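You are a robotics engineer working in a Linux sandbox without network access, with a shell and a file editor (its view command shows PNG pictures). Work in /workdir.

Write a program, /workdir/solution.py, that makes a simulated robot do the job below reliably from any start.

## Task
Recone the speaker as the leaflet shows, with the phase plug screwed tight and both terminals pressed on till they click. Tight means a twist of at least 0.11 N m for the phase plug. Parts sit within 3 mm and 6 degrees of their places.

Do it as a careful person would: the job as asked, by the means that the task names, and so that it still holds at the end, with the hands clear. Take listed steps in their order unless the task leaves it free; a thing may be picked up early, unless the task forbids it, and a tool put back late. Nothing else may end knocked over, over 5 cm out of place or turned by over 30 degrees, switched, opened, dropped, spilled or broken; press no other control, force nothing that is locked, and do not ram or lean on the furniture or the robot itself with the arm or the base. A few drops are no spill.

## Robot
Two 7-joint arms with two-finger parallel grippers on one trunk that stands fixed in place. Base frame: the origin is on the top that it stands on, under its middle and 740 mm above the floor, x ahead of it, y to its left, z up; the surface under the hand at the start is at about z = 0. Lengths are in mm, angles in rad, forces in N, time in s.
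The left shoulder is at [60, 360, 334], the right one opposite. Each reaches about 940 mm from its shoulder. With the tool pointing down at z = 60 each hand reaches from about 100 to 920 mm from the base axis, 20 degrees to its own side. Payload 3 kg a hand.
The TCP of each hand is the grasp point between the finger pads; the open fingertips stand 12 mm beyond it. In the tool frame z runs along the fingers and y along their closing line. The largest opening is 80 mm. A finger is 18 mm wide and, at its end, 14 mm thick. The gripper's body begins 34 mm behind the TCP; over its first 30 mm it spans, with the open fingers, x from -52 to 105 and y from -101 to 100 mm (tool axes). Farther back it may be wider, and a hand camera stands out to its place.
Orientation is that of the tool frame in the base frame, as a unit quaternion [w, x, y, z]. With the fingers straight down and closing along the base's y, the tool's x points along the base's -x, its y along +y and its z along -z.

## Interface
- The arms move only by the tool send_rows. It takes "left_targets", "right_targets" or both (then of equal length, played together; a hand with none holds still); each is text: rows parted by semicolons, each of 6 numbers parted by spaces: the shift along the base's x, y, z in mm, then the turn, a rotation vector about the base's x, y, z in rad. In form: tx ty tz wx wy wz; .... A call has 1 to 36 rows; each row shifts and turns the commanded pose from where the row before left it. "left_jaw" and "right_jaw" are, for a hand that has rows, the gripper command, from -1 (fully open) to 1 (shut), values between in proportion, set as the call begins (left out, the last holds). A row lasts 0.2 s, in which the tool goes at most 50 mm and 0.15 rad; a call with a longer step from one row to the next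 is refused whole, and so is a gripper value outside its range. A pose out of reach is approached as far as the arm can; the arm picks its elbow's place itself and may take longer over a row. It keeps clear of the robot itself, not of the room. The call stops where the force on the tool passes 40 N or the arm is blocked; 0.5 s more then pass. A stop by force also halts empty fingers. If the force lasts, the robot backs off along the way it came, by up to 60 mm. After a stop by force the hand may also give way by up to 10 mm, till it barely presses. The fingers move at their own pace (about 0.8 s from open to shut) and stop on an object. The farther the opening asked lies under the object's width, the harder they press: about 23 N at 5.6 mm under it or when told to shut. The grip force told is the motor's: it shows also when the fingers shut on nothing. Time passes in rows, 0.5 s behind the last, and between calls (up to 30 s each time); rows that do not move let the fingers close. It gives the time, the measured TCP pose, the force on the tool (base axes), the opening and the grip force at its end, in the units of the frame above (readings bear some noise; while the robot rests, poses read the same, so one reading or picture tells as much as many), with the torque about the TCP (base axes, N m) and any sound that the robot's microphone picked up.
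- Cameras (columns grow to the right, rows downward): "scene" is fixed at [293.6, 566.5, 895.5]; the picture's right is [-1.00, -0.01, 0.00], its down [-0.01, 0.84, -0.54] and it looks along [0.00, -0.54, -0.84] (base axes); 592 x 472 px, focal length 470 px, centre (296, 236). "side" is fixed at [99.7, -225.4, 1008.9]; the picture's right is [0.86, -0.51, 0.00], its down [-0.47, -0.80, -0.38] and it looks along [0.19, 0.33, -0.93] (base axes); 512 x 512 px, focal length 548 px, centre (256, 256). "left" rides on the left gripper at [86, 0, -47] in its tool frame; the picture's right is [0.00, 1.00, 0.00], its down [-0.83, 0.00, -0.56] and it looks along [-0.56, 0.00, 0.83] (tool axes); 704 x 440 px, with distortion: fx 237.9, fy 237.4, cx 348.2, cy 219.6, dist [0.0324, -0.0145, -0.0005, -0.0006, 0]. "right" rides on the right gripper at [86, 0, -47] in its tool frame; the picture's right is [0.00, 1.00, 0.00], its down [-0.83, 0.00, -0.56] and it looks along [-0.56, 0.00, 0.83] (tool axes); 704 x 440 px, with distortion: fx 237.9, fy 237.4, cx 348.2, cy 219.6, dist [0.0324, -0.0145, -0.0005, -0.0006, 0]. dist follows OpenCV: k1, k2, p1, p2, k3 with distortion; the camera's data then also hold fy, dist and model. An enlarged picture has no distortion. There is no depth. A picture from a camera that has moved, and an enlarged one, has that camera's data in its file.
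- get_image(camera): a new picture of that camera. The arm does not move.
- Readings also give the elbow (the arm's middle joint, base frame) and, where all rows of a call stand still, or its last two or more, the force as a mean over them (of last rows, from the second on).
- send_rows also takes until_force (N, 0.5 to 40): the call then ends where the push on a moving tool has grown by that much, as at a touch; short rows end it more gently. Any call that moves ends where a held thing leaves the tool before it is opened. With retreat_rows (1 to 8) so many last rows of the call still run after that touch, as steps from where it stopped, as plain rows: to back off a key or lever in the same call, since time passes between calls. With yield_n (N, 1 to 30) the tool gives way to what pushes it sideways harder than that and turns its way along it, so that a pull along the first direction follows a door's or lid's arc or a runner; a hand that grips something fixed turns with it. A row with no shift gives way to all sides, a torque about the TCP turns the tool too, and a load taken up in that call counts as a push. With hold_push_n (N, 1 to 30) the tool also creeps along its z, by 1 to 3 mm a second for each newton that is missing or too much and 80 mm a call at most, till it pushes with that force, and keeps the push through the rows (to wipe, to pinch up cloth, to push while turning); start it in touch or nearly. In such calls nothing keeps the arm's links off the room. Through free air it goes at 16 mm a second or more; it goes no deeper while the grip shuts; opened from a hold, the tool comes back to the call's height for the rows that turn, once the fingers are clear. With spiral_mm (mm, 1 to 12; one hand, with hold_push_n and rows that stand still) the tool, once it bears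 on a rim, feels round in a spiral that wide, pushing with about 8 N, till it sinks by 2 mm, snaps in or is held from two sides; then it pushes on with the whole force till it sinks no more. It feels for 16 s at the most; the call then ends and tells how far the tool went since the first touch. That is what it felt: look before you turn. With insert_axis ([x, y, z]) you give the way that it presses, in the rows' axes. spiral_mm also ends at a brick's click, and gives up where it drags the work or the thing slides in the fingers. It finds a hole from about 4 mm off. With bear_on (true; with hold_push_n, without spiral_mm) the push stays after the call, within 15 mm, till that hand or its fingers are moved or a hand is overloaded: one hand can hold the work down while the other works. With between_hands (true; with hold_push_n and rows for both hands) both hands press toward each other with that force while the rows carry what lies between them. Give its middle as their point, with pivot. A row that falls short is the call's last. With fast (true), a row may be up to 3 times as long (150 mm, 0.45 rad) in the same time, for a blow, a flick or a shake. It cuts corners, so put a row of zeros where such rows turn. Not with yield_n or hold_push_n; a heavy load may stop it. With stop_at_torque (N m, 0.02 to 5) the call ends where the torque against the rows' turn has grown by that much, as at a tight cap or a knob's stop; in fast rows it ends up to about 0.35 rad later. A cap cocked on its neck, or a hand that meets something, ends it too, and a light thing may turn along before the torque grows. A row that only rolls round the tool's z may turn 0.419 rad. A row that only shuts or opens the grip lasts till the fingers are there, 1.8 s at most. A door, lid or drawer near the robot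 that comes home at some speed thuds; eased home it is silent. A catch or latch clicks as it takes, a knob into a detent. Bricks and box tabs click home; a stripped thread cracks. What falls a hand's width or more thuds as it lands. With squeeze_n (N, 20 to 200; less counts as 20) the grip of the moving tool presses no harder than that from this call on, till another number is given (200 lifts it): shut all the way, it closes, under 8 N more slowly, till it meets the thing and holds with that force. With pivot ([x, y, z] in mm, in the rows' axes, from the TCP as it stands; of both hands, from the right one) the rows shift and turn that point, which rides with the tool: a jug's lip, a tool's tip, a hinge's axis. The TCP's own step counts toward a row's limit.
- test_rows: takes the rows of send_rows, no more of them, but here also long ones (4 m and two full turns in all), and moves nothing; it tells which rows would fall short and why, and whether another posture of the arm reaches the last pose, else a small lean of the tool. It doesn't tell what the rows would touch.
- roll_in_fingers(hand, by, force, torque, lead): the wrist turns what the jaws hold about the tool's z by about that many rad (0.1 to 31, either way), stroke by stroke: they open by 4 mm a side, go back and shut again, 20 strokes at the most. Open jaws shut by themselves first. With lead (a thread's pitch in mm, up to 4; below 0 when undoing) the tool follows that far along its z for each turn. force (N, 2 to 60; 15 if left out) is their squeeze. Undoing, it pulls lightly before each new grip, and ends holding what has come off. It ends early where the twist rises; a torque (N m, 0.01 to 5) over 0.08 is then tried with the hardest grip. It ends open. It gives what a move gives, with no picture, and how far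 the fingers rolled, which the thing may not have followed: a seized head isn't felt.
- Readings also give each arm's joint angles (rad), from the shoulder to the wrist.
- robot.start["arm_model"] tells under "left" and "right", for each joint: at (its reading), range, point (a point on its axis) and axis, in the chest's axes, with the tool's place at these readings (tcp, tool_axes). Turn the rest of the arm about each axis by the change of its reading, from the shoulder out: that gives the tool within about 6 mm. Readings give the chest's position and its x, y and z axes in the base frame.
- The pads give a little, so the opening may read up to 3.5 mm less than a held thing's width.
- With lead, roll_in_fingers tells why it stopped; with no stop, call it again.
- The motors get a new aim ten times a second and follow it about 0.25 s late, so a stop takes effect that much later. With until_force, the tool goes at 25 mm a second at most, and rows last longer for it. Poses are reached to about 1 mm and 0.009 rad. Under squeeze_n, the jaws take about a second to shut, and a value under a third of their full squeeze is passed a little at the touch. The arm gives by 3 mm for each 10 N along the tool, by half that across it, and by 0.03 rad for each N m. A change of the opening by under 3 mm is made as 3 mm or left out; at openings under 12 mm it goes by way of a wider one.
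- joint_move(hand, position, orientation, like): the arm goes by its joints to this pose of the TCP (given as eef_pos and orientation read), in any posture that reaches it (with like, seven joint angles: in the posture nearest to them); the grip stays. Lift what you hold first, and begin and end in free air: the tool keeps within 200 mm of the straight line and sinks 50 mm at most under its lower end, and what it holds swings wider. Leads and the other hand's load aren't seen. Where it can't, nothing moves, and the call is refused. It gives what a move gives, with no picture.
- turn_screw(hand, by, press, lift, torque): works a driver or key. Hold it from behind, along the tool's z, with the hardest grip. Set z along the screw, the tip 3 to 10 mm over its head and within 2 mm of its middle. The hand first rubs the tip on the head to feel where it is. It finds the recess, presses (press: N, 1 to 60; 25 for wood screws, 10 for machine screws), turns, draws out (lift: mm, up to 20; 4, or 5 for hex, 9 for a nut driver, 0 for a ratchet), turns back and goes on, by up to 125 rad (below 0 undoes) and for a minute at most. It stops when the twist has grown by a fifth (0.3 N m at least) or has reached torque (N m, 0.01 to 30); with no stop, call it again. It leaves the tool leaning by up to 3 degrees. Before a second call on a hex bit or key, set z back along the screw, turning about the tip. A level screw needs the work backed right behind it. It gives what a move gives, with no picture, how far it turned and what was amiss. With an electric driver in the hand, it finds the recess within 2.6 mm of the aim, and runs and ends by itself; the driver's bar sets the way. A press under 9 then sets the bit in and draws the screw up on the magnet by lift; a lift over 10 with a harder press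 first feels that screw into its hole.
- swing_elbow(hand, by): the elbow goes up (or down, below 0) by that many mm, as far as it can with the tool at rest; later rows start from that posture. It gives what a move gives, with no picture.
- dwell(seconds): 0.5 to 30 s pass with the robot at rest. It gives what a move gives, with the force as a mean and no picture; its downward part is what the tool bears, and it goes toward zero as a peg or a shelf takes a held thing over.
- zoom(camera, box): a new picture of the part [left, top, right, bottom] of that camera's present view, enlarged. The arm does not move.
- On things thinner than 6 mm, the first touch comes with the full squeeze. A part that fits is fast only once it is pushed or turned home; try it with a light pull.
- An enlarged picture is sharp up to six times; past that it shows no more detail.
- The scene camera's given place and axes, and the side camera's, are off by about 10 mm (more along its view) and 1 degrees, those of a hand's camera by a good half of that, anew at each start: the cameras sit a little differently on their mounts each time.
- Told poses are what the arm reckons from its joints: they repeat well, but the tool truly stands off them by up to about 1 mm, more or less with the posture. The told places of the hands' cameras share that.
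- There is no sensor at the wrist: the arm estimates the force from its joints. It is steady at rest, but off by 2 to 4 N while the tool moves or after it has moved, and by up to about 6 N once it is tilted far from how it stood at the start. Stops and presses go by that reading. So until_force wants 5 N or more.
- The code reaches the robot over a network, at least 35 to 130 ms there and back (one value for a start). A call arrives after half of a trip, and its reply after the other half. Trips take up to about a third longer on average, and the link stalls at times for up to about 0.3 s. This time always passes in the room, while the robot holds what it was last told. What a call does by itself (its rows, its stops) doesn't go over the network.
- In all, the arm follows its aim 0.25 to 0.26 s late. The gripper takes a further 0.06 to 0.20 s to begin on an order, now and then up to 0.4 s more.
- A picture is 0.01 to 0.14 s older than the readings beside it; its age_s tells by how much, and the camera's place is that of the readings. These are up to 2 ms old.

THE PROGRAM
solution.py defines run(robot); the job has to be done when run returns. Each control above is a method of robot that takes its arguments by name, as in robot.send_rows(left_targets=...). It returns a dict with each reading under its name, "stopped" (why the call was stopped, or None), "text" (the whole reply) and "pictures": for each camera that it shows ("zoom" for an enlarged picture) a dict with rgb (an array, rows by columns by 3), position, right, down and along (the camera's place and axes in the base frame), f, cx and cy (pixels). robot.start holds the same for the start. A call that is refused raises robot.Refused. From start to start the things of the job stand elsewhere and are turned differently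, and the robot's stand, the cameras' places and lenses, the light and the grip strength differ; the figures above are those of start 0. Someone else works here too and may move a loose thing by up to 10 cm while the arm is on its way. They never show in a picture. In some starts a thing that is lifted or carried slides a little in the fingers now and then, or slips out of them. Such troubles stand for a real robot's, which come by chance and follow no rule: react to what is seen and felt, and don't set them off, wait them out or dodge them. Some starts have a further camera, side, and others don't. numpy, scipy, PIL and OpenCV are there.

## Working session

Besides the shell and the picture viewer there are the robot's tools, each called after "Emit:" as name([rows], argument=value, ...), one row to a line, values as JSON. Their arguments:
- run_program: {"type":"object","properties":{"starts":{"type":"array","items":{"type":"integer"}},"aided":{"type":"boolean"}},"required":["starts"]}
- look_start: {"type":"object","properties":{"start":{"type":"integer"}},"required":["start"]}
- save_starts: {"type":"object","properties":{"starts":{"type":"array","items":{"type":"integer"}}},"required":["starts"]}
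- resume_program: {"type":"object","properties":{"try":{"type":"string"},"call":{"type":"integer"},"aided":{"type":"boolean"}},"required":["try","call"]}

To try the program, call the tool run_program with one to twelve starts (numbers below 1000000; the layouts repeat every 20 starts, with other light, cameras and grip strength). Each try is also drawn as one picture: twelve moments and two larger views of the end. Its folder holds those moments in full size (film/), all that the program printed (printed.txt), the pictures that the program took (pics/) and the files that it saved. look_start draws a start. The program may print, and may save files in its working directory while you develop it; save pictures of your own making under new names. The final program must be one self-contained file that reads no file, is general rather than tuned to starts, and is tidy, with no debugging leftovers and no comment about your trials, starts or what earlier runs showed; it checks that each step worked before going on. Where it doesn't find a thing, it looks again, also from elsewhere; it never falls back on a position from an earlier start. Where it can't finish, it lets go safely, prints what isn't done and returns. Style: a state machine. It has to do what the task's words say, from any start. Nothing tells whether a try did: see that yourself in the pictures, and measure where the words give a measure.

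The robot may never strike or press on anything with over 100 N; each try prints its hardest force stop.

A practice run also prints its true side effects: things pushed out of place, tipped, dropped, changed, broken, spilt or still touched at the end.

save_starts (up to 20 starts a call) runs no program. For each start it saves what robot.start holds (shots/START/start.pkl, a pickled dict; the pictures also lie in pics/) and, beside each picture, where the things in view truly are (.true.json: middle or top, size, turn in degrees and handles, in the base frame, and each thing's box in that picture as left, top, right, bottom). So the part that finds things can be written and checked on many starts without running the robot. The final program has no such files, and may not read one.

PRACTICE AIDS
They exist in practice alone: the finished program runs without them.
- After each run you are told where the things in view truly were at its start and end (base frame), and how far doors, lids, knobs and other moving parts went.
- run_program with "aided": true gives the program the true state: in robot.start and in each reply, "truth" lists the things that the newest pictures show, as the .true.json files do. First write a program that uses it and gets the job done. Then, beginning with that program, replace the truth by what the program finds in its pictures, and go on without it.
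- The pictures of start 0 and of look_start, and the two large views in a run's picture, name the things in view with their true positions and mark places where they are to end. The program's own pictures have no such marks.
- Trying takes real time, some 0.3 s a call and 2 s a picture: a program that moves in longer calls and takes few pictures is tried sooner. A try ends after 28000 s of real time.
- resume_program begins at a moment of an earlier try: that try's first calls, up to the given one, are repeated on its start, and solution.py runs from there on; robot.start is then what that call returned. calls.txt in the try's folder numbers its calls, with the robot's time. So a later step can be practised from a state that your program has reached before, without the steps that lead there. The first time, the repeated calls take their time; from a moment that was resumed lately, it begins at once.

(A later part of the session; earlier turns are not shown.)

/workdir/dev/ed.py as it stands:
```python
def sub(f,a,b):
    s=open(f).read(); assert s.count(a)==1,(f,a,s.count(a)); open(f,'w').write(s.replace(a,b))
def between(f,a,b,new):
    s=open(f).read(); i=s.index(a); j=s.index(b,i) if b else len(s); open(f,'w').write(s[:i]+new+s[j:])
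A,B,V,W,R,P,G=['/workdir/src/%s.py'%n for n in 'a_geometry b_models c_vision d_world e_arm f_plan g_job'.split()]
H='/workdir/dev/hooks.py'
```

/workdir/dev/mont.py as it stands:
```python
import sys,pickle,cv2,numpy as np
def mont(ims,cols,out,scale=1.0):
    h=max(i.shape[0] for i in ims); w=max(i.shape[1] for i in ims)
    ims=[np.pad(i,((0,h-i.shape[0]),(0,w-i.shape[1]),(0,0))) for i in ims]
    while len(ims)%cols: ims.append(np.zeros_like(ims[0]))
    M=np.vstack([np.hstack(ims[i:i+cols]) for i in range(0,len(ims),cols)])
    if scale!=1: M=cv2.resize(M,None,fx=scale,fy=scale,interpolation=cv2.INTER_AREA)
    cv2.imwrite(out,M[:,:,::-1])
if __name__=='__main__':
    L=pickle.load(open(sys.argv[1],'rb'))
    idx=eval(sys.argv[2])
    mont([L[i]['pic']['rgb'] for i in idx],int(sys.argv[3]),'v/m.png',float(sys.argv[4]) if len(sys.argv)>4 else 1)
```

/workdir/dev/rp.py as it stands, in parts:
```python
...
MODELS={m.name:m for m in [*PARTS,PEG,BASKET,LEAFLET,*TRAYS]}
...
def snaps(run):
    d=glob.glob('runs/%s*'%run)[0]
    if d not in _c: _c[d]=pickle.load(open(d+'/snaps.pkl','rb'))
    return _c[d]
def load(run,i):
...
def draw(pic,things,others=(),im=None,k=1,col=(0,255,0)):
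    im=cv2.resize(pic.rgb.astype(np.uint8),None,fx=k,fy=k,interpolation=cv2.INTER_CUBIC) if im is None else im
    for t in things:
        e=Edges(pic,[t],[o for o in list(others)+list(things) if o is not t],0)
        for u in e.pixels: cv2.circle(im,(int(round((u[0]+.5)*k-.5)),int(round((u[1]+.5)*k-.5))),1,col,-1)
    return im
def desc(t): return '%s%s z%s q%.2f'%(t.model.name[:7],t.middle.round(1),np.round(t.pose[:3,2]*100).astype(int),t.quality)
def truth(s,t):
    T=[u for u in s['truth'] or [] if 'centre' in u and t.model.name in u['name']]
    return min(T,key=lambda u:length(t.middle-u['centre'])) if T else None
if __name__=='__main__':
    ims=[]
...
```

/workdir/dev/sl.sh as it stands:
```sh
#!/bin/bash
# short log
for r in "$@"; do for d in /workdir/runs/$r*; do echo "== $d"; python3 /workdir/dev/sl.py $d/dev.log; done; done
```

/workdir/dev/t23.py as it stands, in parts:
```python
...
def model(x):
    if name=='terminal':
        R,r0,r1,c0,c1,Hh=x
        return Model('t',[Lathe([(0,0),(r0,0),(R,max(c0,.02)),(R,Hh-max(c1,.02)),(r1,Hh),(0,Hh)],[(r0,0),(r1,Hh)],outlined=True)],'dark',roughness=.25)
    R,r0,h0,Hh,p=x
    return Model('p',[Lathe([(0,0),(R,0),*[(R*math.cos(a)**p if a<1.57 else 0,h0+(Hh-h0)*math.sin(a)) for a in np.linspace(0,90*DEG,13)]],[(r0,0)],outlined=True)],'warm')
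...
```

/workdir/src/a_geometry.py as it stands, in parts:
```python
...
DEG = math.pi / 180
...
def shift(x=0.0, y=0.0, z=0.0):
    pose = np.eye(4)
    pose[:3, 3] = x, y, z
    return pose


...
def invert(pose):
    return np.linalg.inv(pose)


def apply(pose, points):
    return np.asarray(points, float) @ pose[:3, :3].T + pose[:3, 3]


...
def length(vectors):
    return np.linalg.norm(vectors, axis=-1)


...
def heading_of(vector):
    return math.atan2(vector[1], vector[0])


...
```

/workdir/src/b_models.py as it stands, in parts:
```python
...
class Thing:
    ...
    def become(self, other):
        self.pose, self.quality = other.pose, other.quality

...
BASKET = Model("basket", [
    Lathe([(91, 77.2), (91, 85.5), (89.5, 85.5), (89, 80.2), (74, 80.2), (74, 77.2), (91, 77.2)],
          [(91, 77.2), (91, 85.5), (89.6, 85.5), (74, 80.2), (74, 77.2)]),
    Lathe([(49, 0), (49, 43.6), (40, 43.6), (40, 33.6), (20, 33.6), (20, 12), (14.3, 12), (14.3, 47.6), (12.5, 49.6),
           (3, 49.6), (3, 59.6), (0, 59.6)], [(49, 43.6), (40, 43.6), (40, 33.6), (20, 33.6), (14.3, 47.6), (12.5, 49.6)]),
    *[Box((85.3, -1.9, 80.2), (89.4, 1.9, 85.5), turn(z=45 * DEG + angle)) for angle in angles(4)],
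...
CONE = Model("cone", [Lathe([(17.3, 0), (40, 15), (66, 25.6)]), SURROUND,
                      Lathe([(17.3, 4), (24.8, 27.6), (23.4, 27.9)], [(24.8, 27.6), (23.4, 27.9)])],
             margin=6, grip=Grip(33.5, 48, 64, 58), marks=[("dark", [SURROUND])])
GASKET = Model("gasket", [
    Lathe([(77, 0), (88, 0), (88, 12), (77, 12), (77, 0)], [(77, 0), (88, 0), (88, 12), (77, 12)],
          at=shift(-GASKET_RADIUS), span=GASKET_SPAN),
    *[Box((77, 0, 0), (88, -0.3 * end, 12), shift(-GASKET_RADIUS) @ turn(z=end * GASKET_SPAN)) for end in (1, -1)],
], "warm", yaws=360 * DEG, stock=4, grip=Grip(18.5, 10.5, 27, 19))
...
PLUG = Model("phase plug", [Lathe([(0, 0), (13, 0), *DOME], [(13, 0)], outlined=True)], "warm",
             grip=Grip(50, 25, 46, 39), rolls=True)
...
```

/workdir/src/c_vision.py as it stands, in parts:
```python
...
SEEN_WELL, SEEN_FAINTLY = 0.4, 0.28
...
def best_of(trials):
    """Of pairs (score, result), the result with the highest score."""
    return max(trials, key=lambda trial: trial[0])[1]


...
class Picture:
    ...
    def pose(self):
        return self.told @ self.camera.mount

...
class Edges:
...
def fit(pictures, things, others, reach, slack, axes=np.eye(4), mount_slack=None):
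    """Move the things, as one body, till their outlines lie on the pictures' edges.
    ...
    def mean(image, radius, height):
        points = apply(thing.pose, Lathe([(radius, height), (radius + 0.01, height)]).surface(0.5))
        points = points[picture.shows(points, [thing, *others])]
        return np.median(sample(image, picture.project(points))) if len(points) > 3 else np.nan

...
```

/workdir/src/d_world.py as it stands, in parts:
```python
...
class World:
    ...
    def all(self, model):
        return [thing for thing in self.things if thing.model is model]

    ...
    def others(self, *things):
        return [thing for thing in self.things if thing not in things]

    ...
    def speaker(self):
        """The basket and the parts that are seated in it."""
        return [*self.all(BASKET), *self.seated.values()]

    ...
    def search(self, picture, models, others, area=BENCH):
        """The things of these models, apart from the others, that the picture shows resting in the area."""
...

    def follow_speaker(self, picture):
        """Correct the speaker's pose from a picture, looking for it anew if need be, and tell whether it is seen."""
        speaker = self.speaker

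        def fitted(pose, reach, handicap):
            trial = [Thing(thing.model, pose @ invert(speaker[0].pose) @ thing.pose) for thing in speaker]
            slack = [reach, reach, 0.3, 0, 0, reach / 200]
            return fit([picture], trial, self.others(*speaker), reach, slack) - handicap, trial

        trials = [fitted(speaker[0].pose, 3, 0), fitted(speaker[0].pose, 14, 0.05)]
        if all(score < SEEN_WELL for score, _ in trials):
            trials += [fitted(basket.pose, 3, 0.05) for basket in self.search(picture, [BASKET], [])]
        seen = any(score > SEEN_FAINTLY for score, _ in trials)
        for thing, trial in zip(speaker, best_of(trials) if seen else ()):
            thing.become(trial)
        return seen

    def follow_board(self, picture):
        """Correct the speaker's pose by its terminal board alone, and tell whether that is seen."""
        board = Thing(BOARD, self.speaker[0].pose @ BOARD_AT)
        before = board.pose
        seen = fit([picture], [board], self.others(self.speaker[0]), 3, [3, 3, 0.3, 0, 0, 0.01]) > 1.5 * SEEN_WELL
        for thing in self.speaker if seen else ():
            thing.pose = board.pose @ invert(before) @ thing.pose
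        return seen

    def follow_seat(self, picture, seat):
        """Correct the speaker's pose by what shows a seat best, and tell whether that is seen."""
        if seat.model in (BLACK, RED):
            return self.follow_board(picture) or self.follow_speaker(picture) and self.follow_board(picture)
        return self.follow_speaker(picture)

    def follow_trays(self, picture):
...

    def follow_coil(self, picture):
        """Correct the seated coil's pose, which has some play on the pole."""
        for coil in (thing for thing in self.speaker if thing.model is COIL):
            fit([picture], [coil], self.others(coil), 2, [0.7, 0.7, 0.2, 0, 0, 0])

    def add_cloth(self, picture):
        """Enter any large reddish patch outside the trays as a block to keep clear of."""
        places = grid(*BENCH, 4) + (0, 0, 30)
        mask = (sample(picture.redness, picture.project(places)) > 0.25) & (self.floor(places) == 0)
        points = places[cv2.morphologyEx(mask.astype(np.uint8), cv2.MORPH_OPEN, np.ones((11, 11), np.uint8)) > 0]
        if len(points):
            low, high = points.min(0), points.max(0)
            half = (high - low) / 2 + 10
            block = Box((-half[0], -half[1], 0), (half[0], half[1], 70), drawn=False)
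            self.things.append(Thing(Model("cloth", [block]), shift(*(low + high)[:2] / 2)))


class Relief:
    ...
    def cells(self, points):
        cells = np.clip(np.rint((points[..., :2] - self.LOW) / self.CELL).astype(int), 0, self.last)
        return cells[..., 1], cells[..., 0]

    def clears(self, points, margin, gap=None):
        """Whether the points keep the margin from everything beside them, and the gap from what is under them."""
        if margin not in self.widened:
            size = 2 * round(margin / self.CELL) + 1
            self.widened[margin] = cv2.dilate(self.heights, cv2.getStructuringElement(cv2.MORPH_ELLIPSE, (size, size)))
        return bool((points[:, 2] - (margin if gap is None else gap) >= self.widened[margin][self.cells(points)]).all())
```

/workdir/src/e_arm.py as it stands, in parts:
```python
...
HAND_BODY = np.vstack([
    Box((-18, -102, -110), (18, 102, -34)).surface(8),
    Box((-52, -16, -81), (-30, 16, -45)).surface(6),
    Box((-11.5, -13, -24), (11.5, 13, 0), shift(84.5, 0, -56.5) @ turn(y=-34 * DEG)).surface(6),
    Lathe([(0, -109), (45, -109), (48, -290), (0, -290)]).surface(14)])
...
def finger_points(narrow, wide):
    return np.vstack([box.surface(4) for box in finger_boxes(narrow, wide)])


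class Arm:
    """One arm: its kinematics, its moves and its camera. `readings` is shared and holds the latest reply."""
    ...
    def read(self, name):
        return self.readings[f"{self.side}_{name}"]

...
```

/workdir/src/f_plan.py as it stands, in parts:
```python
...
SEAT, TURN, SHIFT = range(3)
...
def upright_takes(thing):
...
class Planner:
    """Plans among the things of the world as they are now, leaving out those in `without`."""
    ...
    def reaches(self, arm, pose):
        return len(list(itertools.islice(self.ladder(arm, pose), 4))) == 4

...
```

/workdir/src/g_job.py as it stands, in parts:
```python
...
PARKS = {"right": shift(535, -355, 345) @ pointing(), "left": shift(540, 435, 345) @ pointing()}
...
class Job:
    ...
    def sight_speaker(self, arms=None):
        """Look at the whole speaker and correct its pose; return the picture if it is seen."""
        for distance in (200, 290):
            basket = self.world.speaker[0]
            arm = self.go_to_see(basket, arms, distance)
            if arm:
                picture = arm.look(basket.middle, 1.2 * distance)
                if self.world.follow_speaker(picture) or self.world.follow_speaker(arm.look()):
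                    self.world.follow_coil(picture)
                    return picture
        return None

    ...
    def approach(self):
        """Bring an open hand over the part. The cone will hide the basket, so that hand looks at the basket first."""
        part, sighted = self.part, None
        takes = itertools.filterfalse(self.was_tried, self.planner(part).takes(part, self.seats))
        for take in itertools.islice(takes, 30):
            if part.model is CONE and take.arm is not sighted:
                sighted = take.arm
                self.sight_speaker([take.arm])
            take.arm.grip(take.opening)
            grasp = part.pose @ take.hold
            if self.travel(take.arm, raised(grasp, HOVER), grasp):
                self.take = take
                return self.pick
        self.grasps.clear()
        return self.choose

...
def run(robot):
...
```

```bash
cd /workdir; dev/sl.sh 029 | cut -c1-900; python3 - <<'E'
exec(open('/workdir/dev/rp.py').read().split("if __name__")[0])
ims=[]
for r in ('300','301','303','305','307','308','310'):
    S=snaps('029_start'+r)
    idx=[i for i,s in enumerate(S) if s['state']=='hunt']
    if not idx: idx=[len(S)-2]*3
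    i=idx[min(len(idx)-1,2)] if r not in('301','307','308','303') else idx[-4] if len(idx)>3 else idx[-1]
    pic,w,part,s=load('029_start'+r,i); im=pic.rgb.astype(np.uint8); cv2.putText(im,'%s %d'%(r,i),(5,25),0,0.9,(255,255,0),2); ims.append(im)
mont(ims,3,'v/m.png',0.72)
E
```

```text
== /workdir/runs/029_start300
vc@73 R / s@128 R / c@164 R | Sl c DROP~ rel SEARCH??~ HUNT SEARCH HUNT SEARCH??~ ; Sl c DROP~ rel SEARCH<1~4?> GIVE_UP FINISH
== /workdir/runs/029_start301
vc@72 R / s@128 R / c@179 R | Sl c DROP~ rel SEARCH ; Sl c DROP~ rel SEARCH??~ HUNT ; L ; Sr ca[20.5]a[20.6]a[20.8]a[21.4]a[20.4]a[20.5] down rel ; Sr ca[21.1]a[21.0]a[20.7]a[21.3]a[21.3]a[20.8] down rel ; NO-pin SEARCH<2~13?> ; SEARCH<1~4?> ; ; NO-pin SEARCH ; NO-pin SEARCH HUNT GIVE_UP FINISH
== /workdir/runs/029_start303
vc@68 R / s@128 Sr c DROP~ rel SEARCH??~ HUNT ; R / c@303 R | L ; Sr c DROP~ rel SEARCH ; Sl c DROP~ rel SEARCH<1~4?> HUNT ; ; ; ; L ; ; ; ; ; ; ; ; ; ; ; ; ; ; GIVE_UP FINISH
== /workdir/runs/029_start304
vc@70 R / s@124 R / c@176 R | L ; Sr c {22.1 None ['heard: thud']} DROP~ rel SEARCH ; L ; L ; Xl down rel ; Sl ca[1.1] NOTSIT ; Sr c DROP~ rel SEARCH??~ HUNT ; L / pp@651??~ Xr {0.0 stopped in row 4 (right hand): the held thing left the tool; the commanded pose is now} rel SEARCH ; Tr down rel ; Sr ca[0.2] scr[-2.0!] / bt@880 Xl down rel ; Tl down rel ; Sr ca[0.0] pr[-1.5!] / rt@1002 Tl down rel ; Sl ca[-0.5] pr[-1.9!] REVIEW ok ok ok ok FINISH
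== /workdir/runs/029_start305
vc@68 R / s@123 R / c@173 R | L ; Sl c DROP~ rel SEARCH<1~4?> HUNT ; ; ; ; Sl c {22.3 None ['heard: thud']} DROP~ rel SEARCH ; R ; NO-pin SEARCH??~ HUNT ; ; ; ; ; ; ; ; ; ; ; ; GIVE_UP FINISH
== /workdir/runs/029_start307
vc@70 NO-pin SEARCH??~ ; R / s@220 R / c@257 R | Sl c DROP~ rel SEARCH??~ HUNT ; Sr c DROP~ rel SEARCH??~ ; Sl ca[20.8]a[20.3]a[20.1]a[20.5]a[21.0]a[20.4] down rel ; Sl ca[20.4]a[20.7]a[1.1] ok ; L ; Sr NO-sees ; NO-pin SEARCH ; Sr ca[20.7]a[21.2]a[20.4]a[20.8]a[21.1]a[20.7] down rel ; R ; NO-pin SEARCH??~ HUNT ; SEARCH??~ HUNT ; SEARCH??~ HUNT ; SEARCH??~ HUNT ; SEARCH??~ HUNT ; SEARCH??~ HUNT ; SEARCH<1~6?> HUNT GIVE_UP FINISH
== /workdir/runs/029_start308
vc@72 R / s@129 R / c@181 R | L ; Sr ca[21.0]a[20.9]a[20.7]a[20.4]a[21.3]a[21.1] down rel ; Sr ca[0.0] NOTSIT ; Sr c DROP~ rel SEARCH HUNT ; Sr c DROP~ rel SEARCH HUNT ; Sl ca[1.4] NOTSIT ; Sr NO-sees ; ; Sl ca[0.8] NOTSIT ; Sr ca[20.5]a[20.9]a[1.2] ok ; Sl ca[0.2] NOTSIT ; Sr ca[1.4] NOTSIT ; Sl ca[0.5] NOTSIT ; Sr ca[0.8] NOTSIT ; SEARCH??~ HUNT ; R ; Sl ca[0.8] NOTSIT ; Sr ca[16.8]a[19.4]a[-0.9] ok / pp@1408 Xr down rel ; Tr down rel ; Sr c DROP~ rel SEARCH??~ ; NO-pin SEARCH<1~4?> ; NO-pin SEARCH<1~4?> ; NO-pin SEARCH<1~4?> ; NO-pin SEARCH<1~4?> ; NO-pin SEARCH<1~4?> GIVE_UP FINISH
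== /workdir/runs/029_start310
vc@68 Sr NO-sees ; R / s@134 R / c@185 R | R ; Sr c DROP~ rel SEARCH ; L ; L ; ; ; ; ; ; ; ; ; ; ; ; ; ; GIVE_UP FINISH
```

View /workdir/v/m.png

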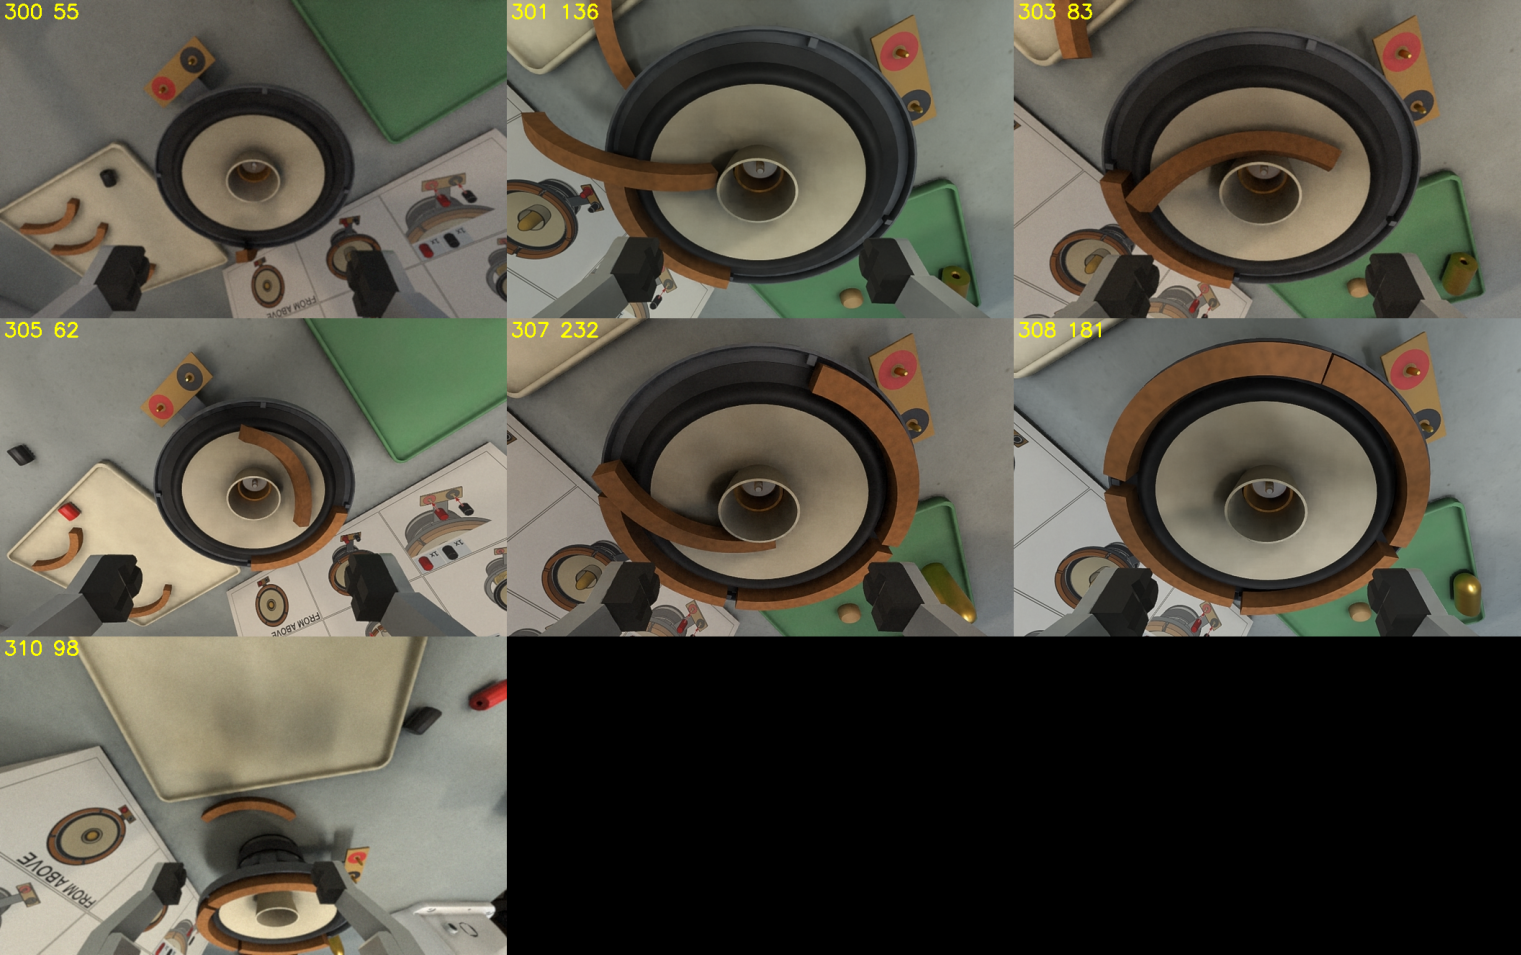

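```bash
cd /workdir; awk '/^INSPECT.*gasket/{n++} n==2' runs/029_start308/dev.log | cut -c1-135 | head -62
```

```text
INSPECT t=267 cpu=37 gasket 
    pic 47 r (426.5 -263.1 120.2 h20 t2)
    pic 48 r (426.5 -263.1 120.2 h20 t2)
  pin True gasket[ 442.  -255.6   11.1] z[  0   0 100] q0.88 err[-0.1  0.6  0.1] tilt0
APPROACH t=278 cpu=38 gasket 
PICK t=284 cpu=38 gasket S right w10 o27
    pic 49 r (428.1 -292.8 68.2 h55 t0)
  sees True gasket[ 441.9 -255.8   11.1] z[  0   0 100] q0.92 err[-0.2  0.5  0.1] tilt0
    pic 50 r (426.6 -293.1 28.2 h55 t-0)
  sees True gasket[ 442.4 -255.6   11.1] z[  0   0 100] q0.90 err[0.3 0.7 0.1] tilt0
    pic 51 r (427.9 -292.9 76.3 h55 t-0)
  hold True op 10.4 [-38.1   9.4  12. ] lean 0.0 gasket[ 442.2 -256.3   64.3] z[  0   0 100] q0.72 err[-0.9  0.1  0.3] tilt0
CARRY t=291 cpu=39 gasket 
ALIGN t=302 cpu=39 gasket 
    pic 52 r (313.6 -7.0 120.6 h-28 t0)
  hold True op 10.4 [-36.8   9.6  11.9] lean 0.3 gasket[350.6 -15.6 108.6] z[  0   0 100] q0.74 err[-0.3  1.6  0.6] tilt0
  speaker True [355.5  65.1   0. ] yaw -0.93 q0.44
    pic 53 r (317.1 -8.1 113.8 h-29 t-0)
  hold True op 10.4 [-36.7   9.7  11.6] lean 0.2 gasket[354.  -17.1 102.3] z[  0   0 100] q0.72 err[0.2 1.1 0.3] tilt0
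  speaker True [355.5  65.1  -0.2] yaw -0.87 q0.46
  aligned [ 0.2 -0.2 -0.2 -2.9  0.6 -4.1]
INSERT t=306 cpu=41 gasket 
    ! send_rows (317.2 -8.2 103.8 h-28 t-0) F [1.4, 1.2, 0.1] op 10.4 stopped in row 3 (right hand): touch ["stopped in row 3 (right ha
    ! send_rows (317.2 -8.2 103.6 h-28 t-0) F [1.8, 1.2, 0.4] op 10.4 stopped in row 2 (right hand): touch ["stopped in row 2 (right ha
    ! send_rows (317.2 -8.1 103.5 h-28 t-0) F [1.5, 1.3, 0.4] op 10.4 stopped in row 3 (right hand): touch ["stopped in row 3 (right ha
    ! send_rows (318.1 -8.2 102.9 h-28 t0) F [0.0, 0.1, 0.3] op 10.4 stopped in row 3 (right hand): touch ["stopped in row 3 (right han
  left 21.0 F [2.1, 0.1, -0.3] off [ 0.8 -0.6] False
ALIGN t=316 cpu=41 gasket 
    pic 54 r (318.2 -8.8 120.3 h-28 t-0)
  hold True op 10.4 [-36.9  10.1  13. ] lean 1.8 gasket[355.5 -17.5 107.4] z[  3  -1 100] q0.75 err[-0.4  1.7  0.4] tilt2
  speaker True [355.8  65.4  -0.3] yaw -1.11 q0.46
    pic 55 r (316.5 -7.2 113.0 h-29 t-2)
  hold True op 10.4 [-37.1  10.2  12.5] lean 0.2 gasket[354.3 -16.1 101.9] z[  0   0 100] q0.74 err[-0.5  2.1  0.8] tilt0
  speaker True [355.9  65.   -0.2] yaw -0.96 q0.47
  aligned [ 0.8 -0.1  0.5 -4.3 -5.6  0.1]
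INSERT t=320 cpu=42 gasket 
    ! send_rows (315.8 -8.2 103.7 h-29 t-1) F [0.7, -0.3, 0.2] op 10.4 stopped in row 3 (right hand): touch ["stopped in row 3 (right h
    ! send_rows (315.9 -8.1 103.6 h-29 t-2) F [1.0, -0.5, 0.8] op 10.4 stopped in row 3 (right hand): touch ["stopped in row 3 (right h
    ! send_rows (315.9 -8.1 103.5 h-29 t-2) F [2.0, -0.6, 1.2] op 10.4 stopped in row 3 (right hand): touch ["stopped in row 3 (right h
    ! send_rows (316.1 -8.0 103.2 h-29 t-2) F [0.1, -0.5, 0.3] op 10.4 stopped in row 4 (right hand): touch ["stopped in row 4 (right h
  left 20.9 F [1.5, 0.4, -0.3] off [-0.3 -0.3] False
ALIGN t=330 cpu=42 gasket 
    pic 56 r (316.4 -8.5 119.9 h-29 t-2)
  hold True op 10.4 [-36.2  10.9  12.9] lean 1.5 gasket[353.8 -16.4 108.1] z[  2   2 100] q0.69 err[-0.2  2.8  1.9] tilt2
  speaker True [355.5  65.4  -0.2] yaw -1.16 q0.46
    pic 57 r (315.2 -7.6 113.3 h-30 t-2)
  hold True op 10.4 [-35.1  11.1  12.5] lean 1.0 gasket[351.7 -15.3 102.4] z[  0  -2 100] q0.70 err[-1.1  2.9  1.6] tilt2
  speaker True [355.8  65.3  -0.3] yaw -1.05 q0.47
  aligned [ 0.7 -1.2  0.6 -0.4  1.5 -3. ]
INSERT t=334 cpu=44 gasket 
    ! send_rows (317.1 -7.7 103.7 h-30 t-3) F [1.4, 0.6, -0.3] op 10.4 stopped in row 2 (right hand): touch ["stopped in row 2 (right h
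    ! send_rows (317.1 -7.5 103.6 h-30 t-3) F [1.9, 0.0, -0.1] op 10.4 stopped in row 3 (right hand): touch ["stopped in row 3 (right h
    ! send_rows (317.2 -7.4 103.6 h-30 t-3) F [2.5, 0.1, 0.0] op 10.4 stopped in row 3 (right hand): touch ["stopped in row 3 (right ha
    ! send_rows (317.2 -7.3 103.6 h-30 t-3) F [2.6, 0.4, -0.2] op 10.4 stopped in row 3 (right hand): touch ["stopped in row 3 (right h
  left 20.7 F [2.1, 0.2, -1.6] off [-1.3  1.3] False
ALIGN t=343 cpu=44 gasket 
    pic 58 r (316.5 -7.6 119.1 h-30 t-3)
  hold True op 10.4 [-35.3  11.   12.6] lean 0.4 gasket[353.2 -15.8 108.4] z[  0  -1 100] q0.71 err[-0.6  3.4  2.4] tilt1
  speaker True [355.7  65.3  -0.2] yaw -1.07 q0.47
    pic 59 r (318.9 -9.1 112.9 h-30 t-3)
  hold True op 10.4 [-35.1  11.1  11.9] lean 0.8 gasket[355.4 -17.2 102.8] z[ -1  -1 100] q0.70 err[-0.5  4.   2.9] tilt0
  speaker True [355.6  65.2  -0.2] yaw -1.08 q0.47
```

```bash
cd /workdir; grep -E "^  (speaker|calibrated)|^ALIGN|^CHECK" runs/029_start308/dev.log | head -34 | cut -c1-110 | grep -v ^[AC]; python3 - <<'E'
exec(open('/workdir/dev/rp.py').read().split("if __name__")[0])
pic,w,part,s=load('029_start308',53)
im=draw(pic,w.speaker+[part],k=2)
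cv2.imwrite('v/m.png',im[:,:,::-1])
E
```

```text
  calibrated right True [ 3.9  2.3  8.6 -5.4 -6.  -1. ] basket[357.3  65.6  42.8] z[  0   0 100] q0.71 err[ 1.
  calibrated left True [ 2.   0.9 -1.6 -0.1  9.3 -2.3] basket[356.9  64.3  42.7] z[  0   0 100] q0.65 err[ 0.7
  speaker True [357.6  65.5  -0. ] yaw -0.08 q0.76
  speaker True [357.9  65.9   0.1] yaw -0.03 q0.78
  speaker True [357.7  65.7   0. ] yaw -0.03 q0.55
  speaker True [357.6  65.5   0.2] yaw -0.10 q0.63
  speaker True [357.6  65.5   0.1] yaw -0.06 q0.59
  speaker True [357.7  65.7   0.2] yaw -0.12 q0.62
  speaker True [357.6  65.7   0.1] yaw 0.02 q0.68
  speaker True [357.4  65.5   0.2] yaw -0.01 q0.61
  speaker True [356.4  64.2   0.5] yaw -0.02 q0.61
  speaker True [356.5  64.    0.4] yaw 0.04 q0.60
  speaker True [354.3  63.5   0.4] yaw -0.70 q0.50
  speaker True [355.5  65.1   0. ] yaw -0.93 q0.44
  speaker True [355.5  65.1  -0.2] yaw -0.87 q0.46
  speaker True [355.8  65.4  -0.3] yaw -1.11 q0.46
  speaker True [355.9  65.   -0.2] yaw -0.96 q0.47
  speaker True [355.5  65.4  -0.2] yaw -1.16 q0.46
  speaker True [355.8  65.3  -0.3] yaw -1.05 q0.47
  speaker True [355.7  65.3  -0.2] yaw -1.07 q0.47
  speaker True [355.6  65.2  -0.2] yaw -1.08 q0.47
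```

View /workdir/v/m.png

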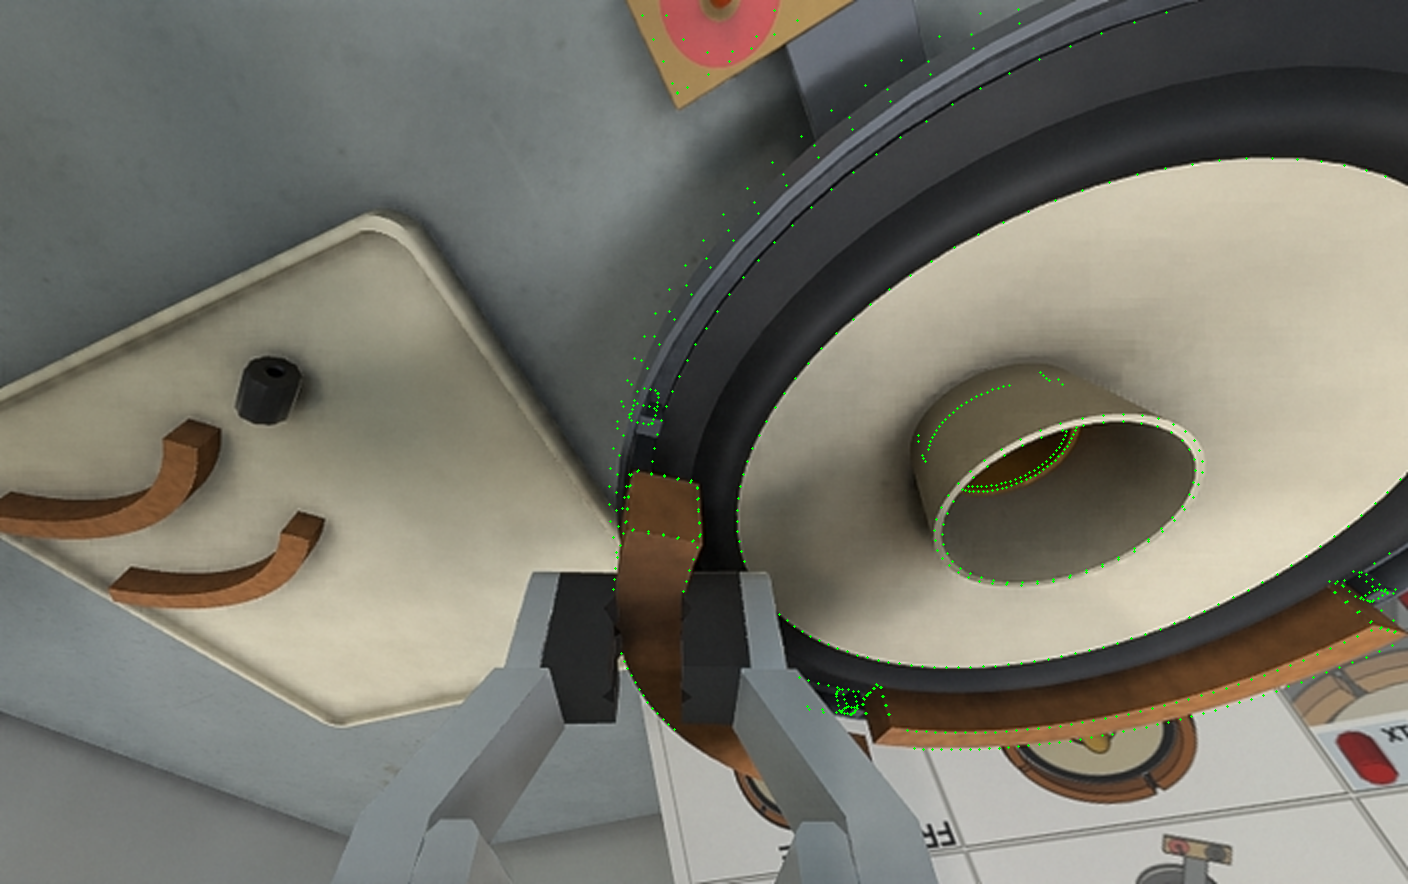

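```bash
cd /workdir; cat > dev/t_spk.py <<'E'
exec(open('dev/rp.py').read().split("if __name__")[0])
import glob,os,sys
from multiprocessing import Pool
def alone(pic,w,thing,poses,slack,reach=3):
    T=[]
    for p in poses:
        t=Thing(thing.model,p); fit([pic],[t],w.others(thing),reach,slack); T.append((t.quality,t))
    return best_of(T)
def job(run):
    out=[]; S=snaps(run); mine={}
    for i,s in enumerate(S):
        cur=[t for t in s['things'] if t[4]]
        if s['state'] not in('align','check') or not cur or cur[0][0] not in('gasket','phase plug'): continue
        pic,w,part,_=load(run,i)
        if s['state']=='check' and part.model is PLUG: continue
        T=truth(s,w.speaker[0])
        if T is None: continue
        true=np.array(T['centre'][:2])+(16.7,0)
        if abs(true[0]-357.7)<.1: true[0]-=.4
        old=[t.pose for t in w.speaker]
        w.follow_speaker(pic); b=w.speaker[0]; e0=np.r_[b.pose[:2,3]-true,heading_of(b.pose[:3,0])/DEG-T['yaw']-90]
        for t,p in zip(w.speaker,old): t.pose=p
        keys=['b']+[id(k) for k in w.seated]
        for k,t in zip(keys,w.speaker): t.pose=mine.get(k,t.pose)
        last=b.pose
        w.follow_speaker(pic)
        r=alone(pic,w,b,[last,b.pose],[1.5,1.5,.3,0,0,.005]); q=r.quality
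        if q>SEEN_FAINTLY: b.become(r)
        for t in w.speaker[1:]:
            if t.model in (CONE,GASKET):
                r=alone(pic,w,t,[t.pose],[1.5,1.5,.3,0,0,.01])
                if r.quality>SEEN_WELL: t.become(r)
        for k,t in zip(keys,w.speaker): mine[k]=t.pose
        e1=np.r_[b.pose[:2,3]-true,heading_of(b.pose[:3,0])/DEG-T['yaw']-90]
        out.append((run[4:],i,s['side'][0],part.model.name[:1],s['state'][0],e0,e1,q))
    return out
if __name__=='__main__':
    runs=[os.path.basename(d) for g in sys.argv[1:] for d in sorted(glob.glob(g)) if os.path.exists(d+'/snaps.pkl')]
    R=sum(Pool(2).map(job,runs),[]); pickle.dump(R,open('/tmp/spk.pkl','wb'))
    for side,kind in itertools.product('lr','gp'):
        X=[r for r in R if r[2]==side and r[3]==kind and r[4]=='a']
        if X:
          for n in(5,6):
            E=np.array([r[n] for r in X]); print(side,kind,len(X),'old' if n==5 else 'new','mean',E.mean(0),'sd',E.std(0),'max',abs(E).max(0))
          print('  q',np.percentile([r[7] for r in X],[0,10,50]))
    for r in R:
        if r[4]=='a' and (abs(r[6])>(1.6,1.6,.6)).any(): print(*r[:7],round(r[7],2))
E
time python3 dev/t_spk.py 'runs/02[68]*' runs/029_start308 | head -50
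```

```text
l g 97 old mean [-0.08 -0.36 -0.12] sd [0.82 0.67 0.33] max [2.25 2.24 1.4 ]
l g 97 new mean [ 0.11  0.03 -0.02] sd [0.59 0.55 0.16] max [1.77 1.16 0.52]
  q [0.24 0.3  0.39]
r g 78 old mean [-0.3  -0.15 -0.49] sd [0.95 0.84 0.46] max [1.9  2.24 1.82]
r g 78 new mean [ 0.03  0.19 -0.05] sd [0.71 0.78 0.12] max [2.07 1.78 0.67]
  q [0.14 0.24 0.32]
r p 32 old mean [-0.07  0.16 -0.15] sd [0.94 1.07 0.28] max [2.3  2.18 0.6 ]
r p 32 new mean [ 0.06  0.24 -0.02] sd [0.99 1.09 0.15] max [1.89 1.9  0.4 ]
  q [0.05 0.06 0.09]
start201 75 r g a [-1.82 -0.68  0.04] [-2.07 -1.1  -0.02] 0.29
start205 66 r g a [ 1.69  0.42 -0.22] [ 1.61  0.48 -0.31] 0.27
start210 80 r p a [-0.81  0.72 -0.56] [1.27 1.75 0.03] 0.12
start210 81 r p a [-0.77  0.67 -0.53] [1.33 1.68 0.07] 0.09
start210 82 r p a [-0.61  0.78 -0.53] [1.51 1.72 0.12] 0.1
start210 83 r p a [-0.49  0.95 -0.55] [1.62 1.9  0.05] 0.07
start214 89 r p a [-1.24 -0.67 -0.22] [-1.68 -0.68 -0.4 ] 0.07
start216 90 r p a [-1.88  2.18  0.2 ] [-1.89  1.81  0.16] 0.09
start216 91 r p a [-1.71  1.82  0.22] [-1.69  1.48  0.19] 0.08
start218 68 r g a [-0.47 -1.53 -0.11] [-0.35 -1.68 -0.09] 0.38
start218 76 r g a [-0.53 -2.24 -0.14] [-0.31 -1.78 -0.1 ] 0.23
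start218 77 r g a [-0.96 -2.06 -0.16] [-0.73 -1.63 -0.11] 0.23
start218 84 r p a [-0.48 -1.9  -0.14] [-0.27 -1.64 -0.03] 0.12
start218 85 r p a [-0.47 -1.91 -0.07] [-0.28 -1.63 -0.07] 0.1
start212 52 l g a [ 1.85 -0.7   0.17] [ 1.77 -0.73  0.17] 0.51
start308 153 r g a [ 0.97 -0.92 -1.54] [ 0.15  0.48 -0.67] 0.23
real	2m30.357s
user	4m14.539s
sys	0m1.591s
```

```bash
cd /workdir; cat > /tmp/e.py <<'E'
exec(open('dev/ed.py').read())
between(W,"    def follow_speaker(",'    def follow_board(','''    def follow_speaker(self, picture):
        """Correct the speaker's pose from a picture, looking for it anew if need be, and tell whether it is seen.

        It is fitted as one body first, and then piece by piece, since the parts have some play in the basket.
        """
        speaker, before = self.speaker, self.speaker[0].pose

        def whole(pose, reach, handicap):
            trial = [Thing(thing.model, pose @ invert(before) @ thing.pose) for thing in speaker]
            slack = [reach, reach, 0.3, 0, 0, reach / 200]
            return fit([picture], trial, self.others(*speaker), reach, slack) - handicap, trial

        def alone(thing, pose):
            trial = Thing(thing.model, pose)
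            fit([picture], [trial], self.others(thing), 3, [1.2, 1.2, 0.3, 0, 0, 0.006])
            return trial.quality, trial

        trials = [whole(before, 3, 0), whole(before, 14, 0.05)]
        if all(score < SEEN_WELL for score, _ in trials):
            trials += [whole(basket.pose, 3, 0.05) for basket in self.search(picture, [BASKET], [])]
        if all(score < SEEN_FAINTLY for score, _ in trials):
            return False
        for thing, trial in zip(speaker, best_of(trials)):
            thing.become(trial)
        for thing in speaker:
            is_basket = thing.model is BASKET
            best = best_of([alone(thing, pose) for pose in [thing.pose] + [before] * is_basket])
            if best.quality > (SEEN_WELL / 2 if is_basket else SEEN_WELL):
                thing.become(best)
        return True

''')
between(W,"    def follow_coil(",'    def add_cloth(','')
sub(G,"                    self.world.follow_coil(picture)\n","")
sub(G,'''The cone will hide the basket, so that hand looks at the basket first."""''','''The cone and the plug hide their seats, so their hand looks there first."""''')
sub(G,"if part.model is CONE and take.arm is not sighted:","if part.model in (CONE, PLUG) and take.purpose == SEAT and take.arm is not sighted:")
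E
python3 /tmp/e.py; for r in 300 301 303 304 305 307 308; do echo == $r; grep -E "hunted|^  pin.*(tilt[1-9][0-9]|False)" runs/029_start$r/dev.log | sed 's/  */ /g' | python3 -c "
import sys,re
prev=None
for l in sys.stdin:
    if 'hunted' in l: l='hunt '+l.strip().split(\", \")[-1]
    if l[:30]!=prev: print(l.strip()[:120])
    prev=l[:30]
" | head -8; done
```

```text
== 300
hunt 'gasket[ 440.5 -271.4 10.9] z[ 0 0 100] q0.52 err[ 0.5 1.4 -0.1] tilt0']
hunt 'gasket[ 439.7 -271.8 10.8] z[ 0 0 100] q0.69 err[-0.3 1. -0.2] tilt0']
== 301
hunt 'gasket[415.6 -27.7 6. ] z[ 0 0 100] q0.49 err[ 5.6 21.3 -10. ] tilt29']
hunt 'gasket[408.3 -51. 20.1] z[-40 26 88] q0.78 err[ 0.2 -0.2 -0.8] tilt29']
pin False gasket[ 383.3 -181.5 57.3] z[-65 -45 62] q0.75 err[-29. 5.2 38. ] tilt90
pin True gasket[407.6 -50.2 21. ] z[-43 29 85] q0.90 err[-0.3 0.4 -0.2] tilt29
pin False gasket[ 399.4 -181.1 11. ] z[ 0 0 100] q0.52 err[ -2.4 -11.9 -9. ] tilt90
pin False gasket[ 426.3 -173.2 11. ] z[ 0 0 100] q0.48 err[14.9 14. -9. ] tilt90
hunt 'gasket[ 421.5 -171.3 11. ] z[ 0 0 100] q0.41 err[17.2 -3.1 -9. ] tilt90']
== 303
hunt hunted ['spider[369.1 13. 83.4] z[-10 34 93] q0.81 err[ 0.1 -1. 0.4] tilt21']
pin True spider[369. 12.4 83.6] z[-9 34 93] q0.78 err[-0. -1.6 0.6] tilt21
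hunt 'gasket[358. 29.9 74. ] z[-33 -62 71] q0.71 err[ 0.6 -0.9 -0.9] tilt135']
pin True gasket[357.8 29.2 74.9] z[-33 -62 71] q0.76 err[ 0.4 -1.5 -0.1] tilt135
pin True gasket[357.6 29. 75.2] z[-32 -62 72] q0.79 err[ 0.3 -1.8 0.2] tilt135
pin True gasket[357.5 29.1 75.2] z[-33 -62 71] q0.78 err[ 0.1 -1.7 0.2] tilt135
pin True gasket[386.9 -96. 13.4] z[ 0 -22 98] q0.86 err[-0.9 0.2 0.5] tilt13
pin True gasket[357.5 29. 74.8] z[-32 -61 72] q0.79 err[ 0.2 -1.7 -0.3] tilt136
== 304
pin True gasket[402.3 -98.4 13.5] z[ 3 -18 98] q0.80 err[0.1 0.2 0.2] tilt12
hunt hunted ['gasket[278.4 81. 88.6] z[-13 -3 99] q0.55 err[ 2.3 12.7 0.8] tilt7']
pin True phase p[260. 370.5 17.9] z[-75 -66 0] q0.82 err[ 1. 0.5 -0.1] tilt90
pin True phase p[309.8 340.6 17.8] z[-82 -58 0] q0.86 err[ 0.8 0.6 -0.2] tilt90
pin True black t[ 112.7 -145.2 7.9] z[ 22 -98 0] q0.85 err[-0.3 -1.2 -0.1] tilt90
pin True black t[ 320.3 -150.5 12.9] z[ 50 -86 0] q0.84 err[ 0.3 -0.5 -0.1] tilt90
pin True red ter[ 125.6 -107.1 7.9] z[95 31 0] q0.91 err[ 0.6 -1.1 -0.1] tilt90
== 305
hunt 'gasket[355.5 112.7 82. ] z[19 40 90] q0.81 err[ 0.1 0.6 -0.7] tilt26']
pin True gasket[356. 111.9 83. ] z[19 40 89] q0.84 err[ 0.6 -0.2 0.4] tilt26
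pin True gasket[356.2 111.9 82.8] z[19 40 90] q0.84 err[ 0.8 -0.2 0.2] tilt26
pin False gasket[355. 112.7 82.9] z[19 40 90] q0.84 err[-0.4 3.6 2.2] tilt28
hunt 'gasket[355. 109.2 79.9] z[16 43 89] q0.81 err[-0.3 0.2 -0.5] tilt28']
pin True gasket[355.5 108.5 80.8] z[17 44 88] q0.87 err[ 0.3 -0.5 0.4] tilt28
pin True gasket[355.6 108.3 80.7] z[17 44 88] q0.87 err[ 0.4 -0.7 0.4] tilt28
pin True gasket[355.2 108.2 80.8] z[17 44 88] q0.87 err[ 0. -0.8 0.5] tilt28
== 307
pin False voice c[258.3 236.4 21.7] z[ -7 100 0] q0.68 err[-1.7 8.4 -8.3] tilt0
hunt 'gasket[433.2 26.8 91.5] z[ 1 0 100] q0.81 err[-2. -0. -0.4] tilt0']
pin False gasket[474.3 86.6 6. ] z[ 0 0 100] q0.40 err[ 36.3 24.8 -82. ] tilt0
pin True gasket[ 378.3 -154.9 11. ] z[ 0 0 100] q0.92 err[-1.2 -0.4 -0. ] tilt180
pin False gasket[ 457.3 -244.6 11. ] z[ 0 0 100] q0.84 err[ 52.1 -294.9 -74. ] tilt13
hunt hunted ['gasket[333.9 144.7 87.8] z[ 0 1 100] q0.53 err[-19.4 -4.1 -0.1] tilt0']
hunt hunted ['gasket[278.8 94.6 87.7] z[ -1 0 100] q0.55 err[ 3.4 26. -0.2] tilt180']
hunt hunted ['gasket[325.4 142.3 87.6] z[ 0 0 100] q0.58 err[-26.9 -6.1 -0.5] tilt0']
== 308
hunt 'gasket[391.7 -10.6 87.6] z[ 4 2 100] q0.56 err[34.4 6.6 -1.5] tilt5']
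hunt 'gasket[361. -15.4 88.9] z[ 4 -7 100] q0.60 err[11.4 0.7 0.7] tilt5']
hunt 'gasket[351.7 -18.1 89.3] z[ 4 -8 100] q0.73 err[0.3 1. 1.1] tilt5']
pin True phase p[237.9 338.1 18. ] z[-12 -99 0] q0.97 err[0.9 0.1 0. ] tilt90
pin True phase p[290.5 275.5 17.9] z[-100 0 0] q0.92 err[ 0.5 0.5 -0.1] tilt90
pin False phase p[470.9 155.7 13. ] z[-91 42 0] q0.53 err[139.9 41.7 -80. ] tilt60
pin False phase p[471.5 155.8 13. ] z[-91 42 0] q0.54 err[140.5 41.8 -80. ] tilt60
pin False phase p[470.5 155.7 13. ] z[-91 41 0] q0.54 err[139.5 41.7 -80. ] tilt60
```

```bash
cd /workdir; cat > dev/t_take.py <<'E'
exec(open('dev/rp.py').read().split("if __name__")[0])
st=pickle.load(open('shots/12/start.pkl','rb'))
arms=[Arm(None,x,st,PARKS[x]) for x in('right','left')]
def dp(pose): return '%s h%.0f t%.0f r%.0f'%(pose[:3,3].round(0),(heading_of(pose[:3,1])/DEG-90+180)%360-180,math.degrees(math.asin(pose[2,0])),math.degrees(math.asin(pose[2,1])))
def last_inspect(run,near):
    S=snaps(run); I=[i for i,s in enumerate(S) if s['state']=='inspect' and any(t[4] and length(Thing(MODELS[t[0]],t[1]).middle-near)<12 for t in s['things'])]
    return load(run,I[-1])
if __name__=='__main__':
  for run,near in (('029_start305',(355,108,81)),('029_start303',(357,29,75)),('029_start303',(387,-96,13)),('029_start301',(407,-50,21))):
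    pic,w,part,s=last_inspect(run,near); print(run,desc(part)); pl=Planner(arms,w,part)
    for way in upright_takes(part):
        pose=part.pose@way.hold
        f=[]
        for up in (0,3):
            p=pose@shift(z=-up)
            F,Bd=apply(p,finger_points(way.width,way.width+5)),apply(p,HAND_BODY)
            pl.relief.clears(F,1.5,1); pl.relief.clears(Bd,3)
            f.append((round((F[:,2]-pl.relief.widened[1.5][pl.relief.cells(F)]).min(),1),round((Bd[:,2]-pl.relief.widened[3][pl.relief.cells(Bd)]).min(),1)))
        if f[1][0]>-4 and f[1][1]>0: print('  ','STX'[way.purpose],dp(pose),np.array(f).tolist(),[pl.reaches(a,pose) for a in arms])
E
python3 dev/t_take.py | cut -c1-120 | head -60
```

```text
029_start305 gasket[355.7 108.2  80.9] z[17 44 88] q0.76
   S [319. 112. 100.] h-158 t-17 r21 [[-4.5, 31.3], [-1.8, 34.0]] [True, True]
   X [319. 113. 102.] h-158 t1 r21 [[-0.2, 40.6], [2.7, 43.5]] [True, True]
   X [319. 113. 102.] h-158 t-36 r21 [[-3.0, 23.0], [-0.9, 25.2]] [True, True]
   X [319. 113. 103.] h-158 t15 r21 [[-0.4, 37.9], [2.3, 42.5]] [True, False]
   S [319. 112. 100.] h22 t17 r-21 [[-4.5, 31.3], [-1.8, 34.0]] [True, True]
   X [319. 113. 102.] h22 t36 r-21 [[-3.0, 13.9], [-0.9, 16.1]] [True, True]
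   X [319. 113. 102.] h22 t-1 r-21 [[-0.2, 40.6], [2.7, 43.5]] [True, False]
   X [319. 113. 103.] h22 t-11 r-21 [[-0.0, 39.9], [2.7, 42.6]] [True, False]
029_start303 gasket[357.7  29.1  74.8] z[-32 -61  72] q0.69
029_start303 gasket[387.3 -96.1  13.5] z[  0 -22  98] q0.75
   X [420. -76.  34.] h-129 t44 r-8 [[7.2, -2.0], [9.4, 1.2]] [False, True]
029_start301 gasket[407.8 -50.7  20.2] z[-40  26  88] q0.75
```

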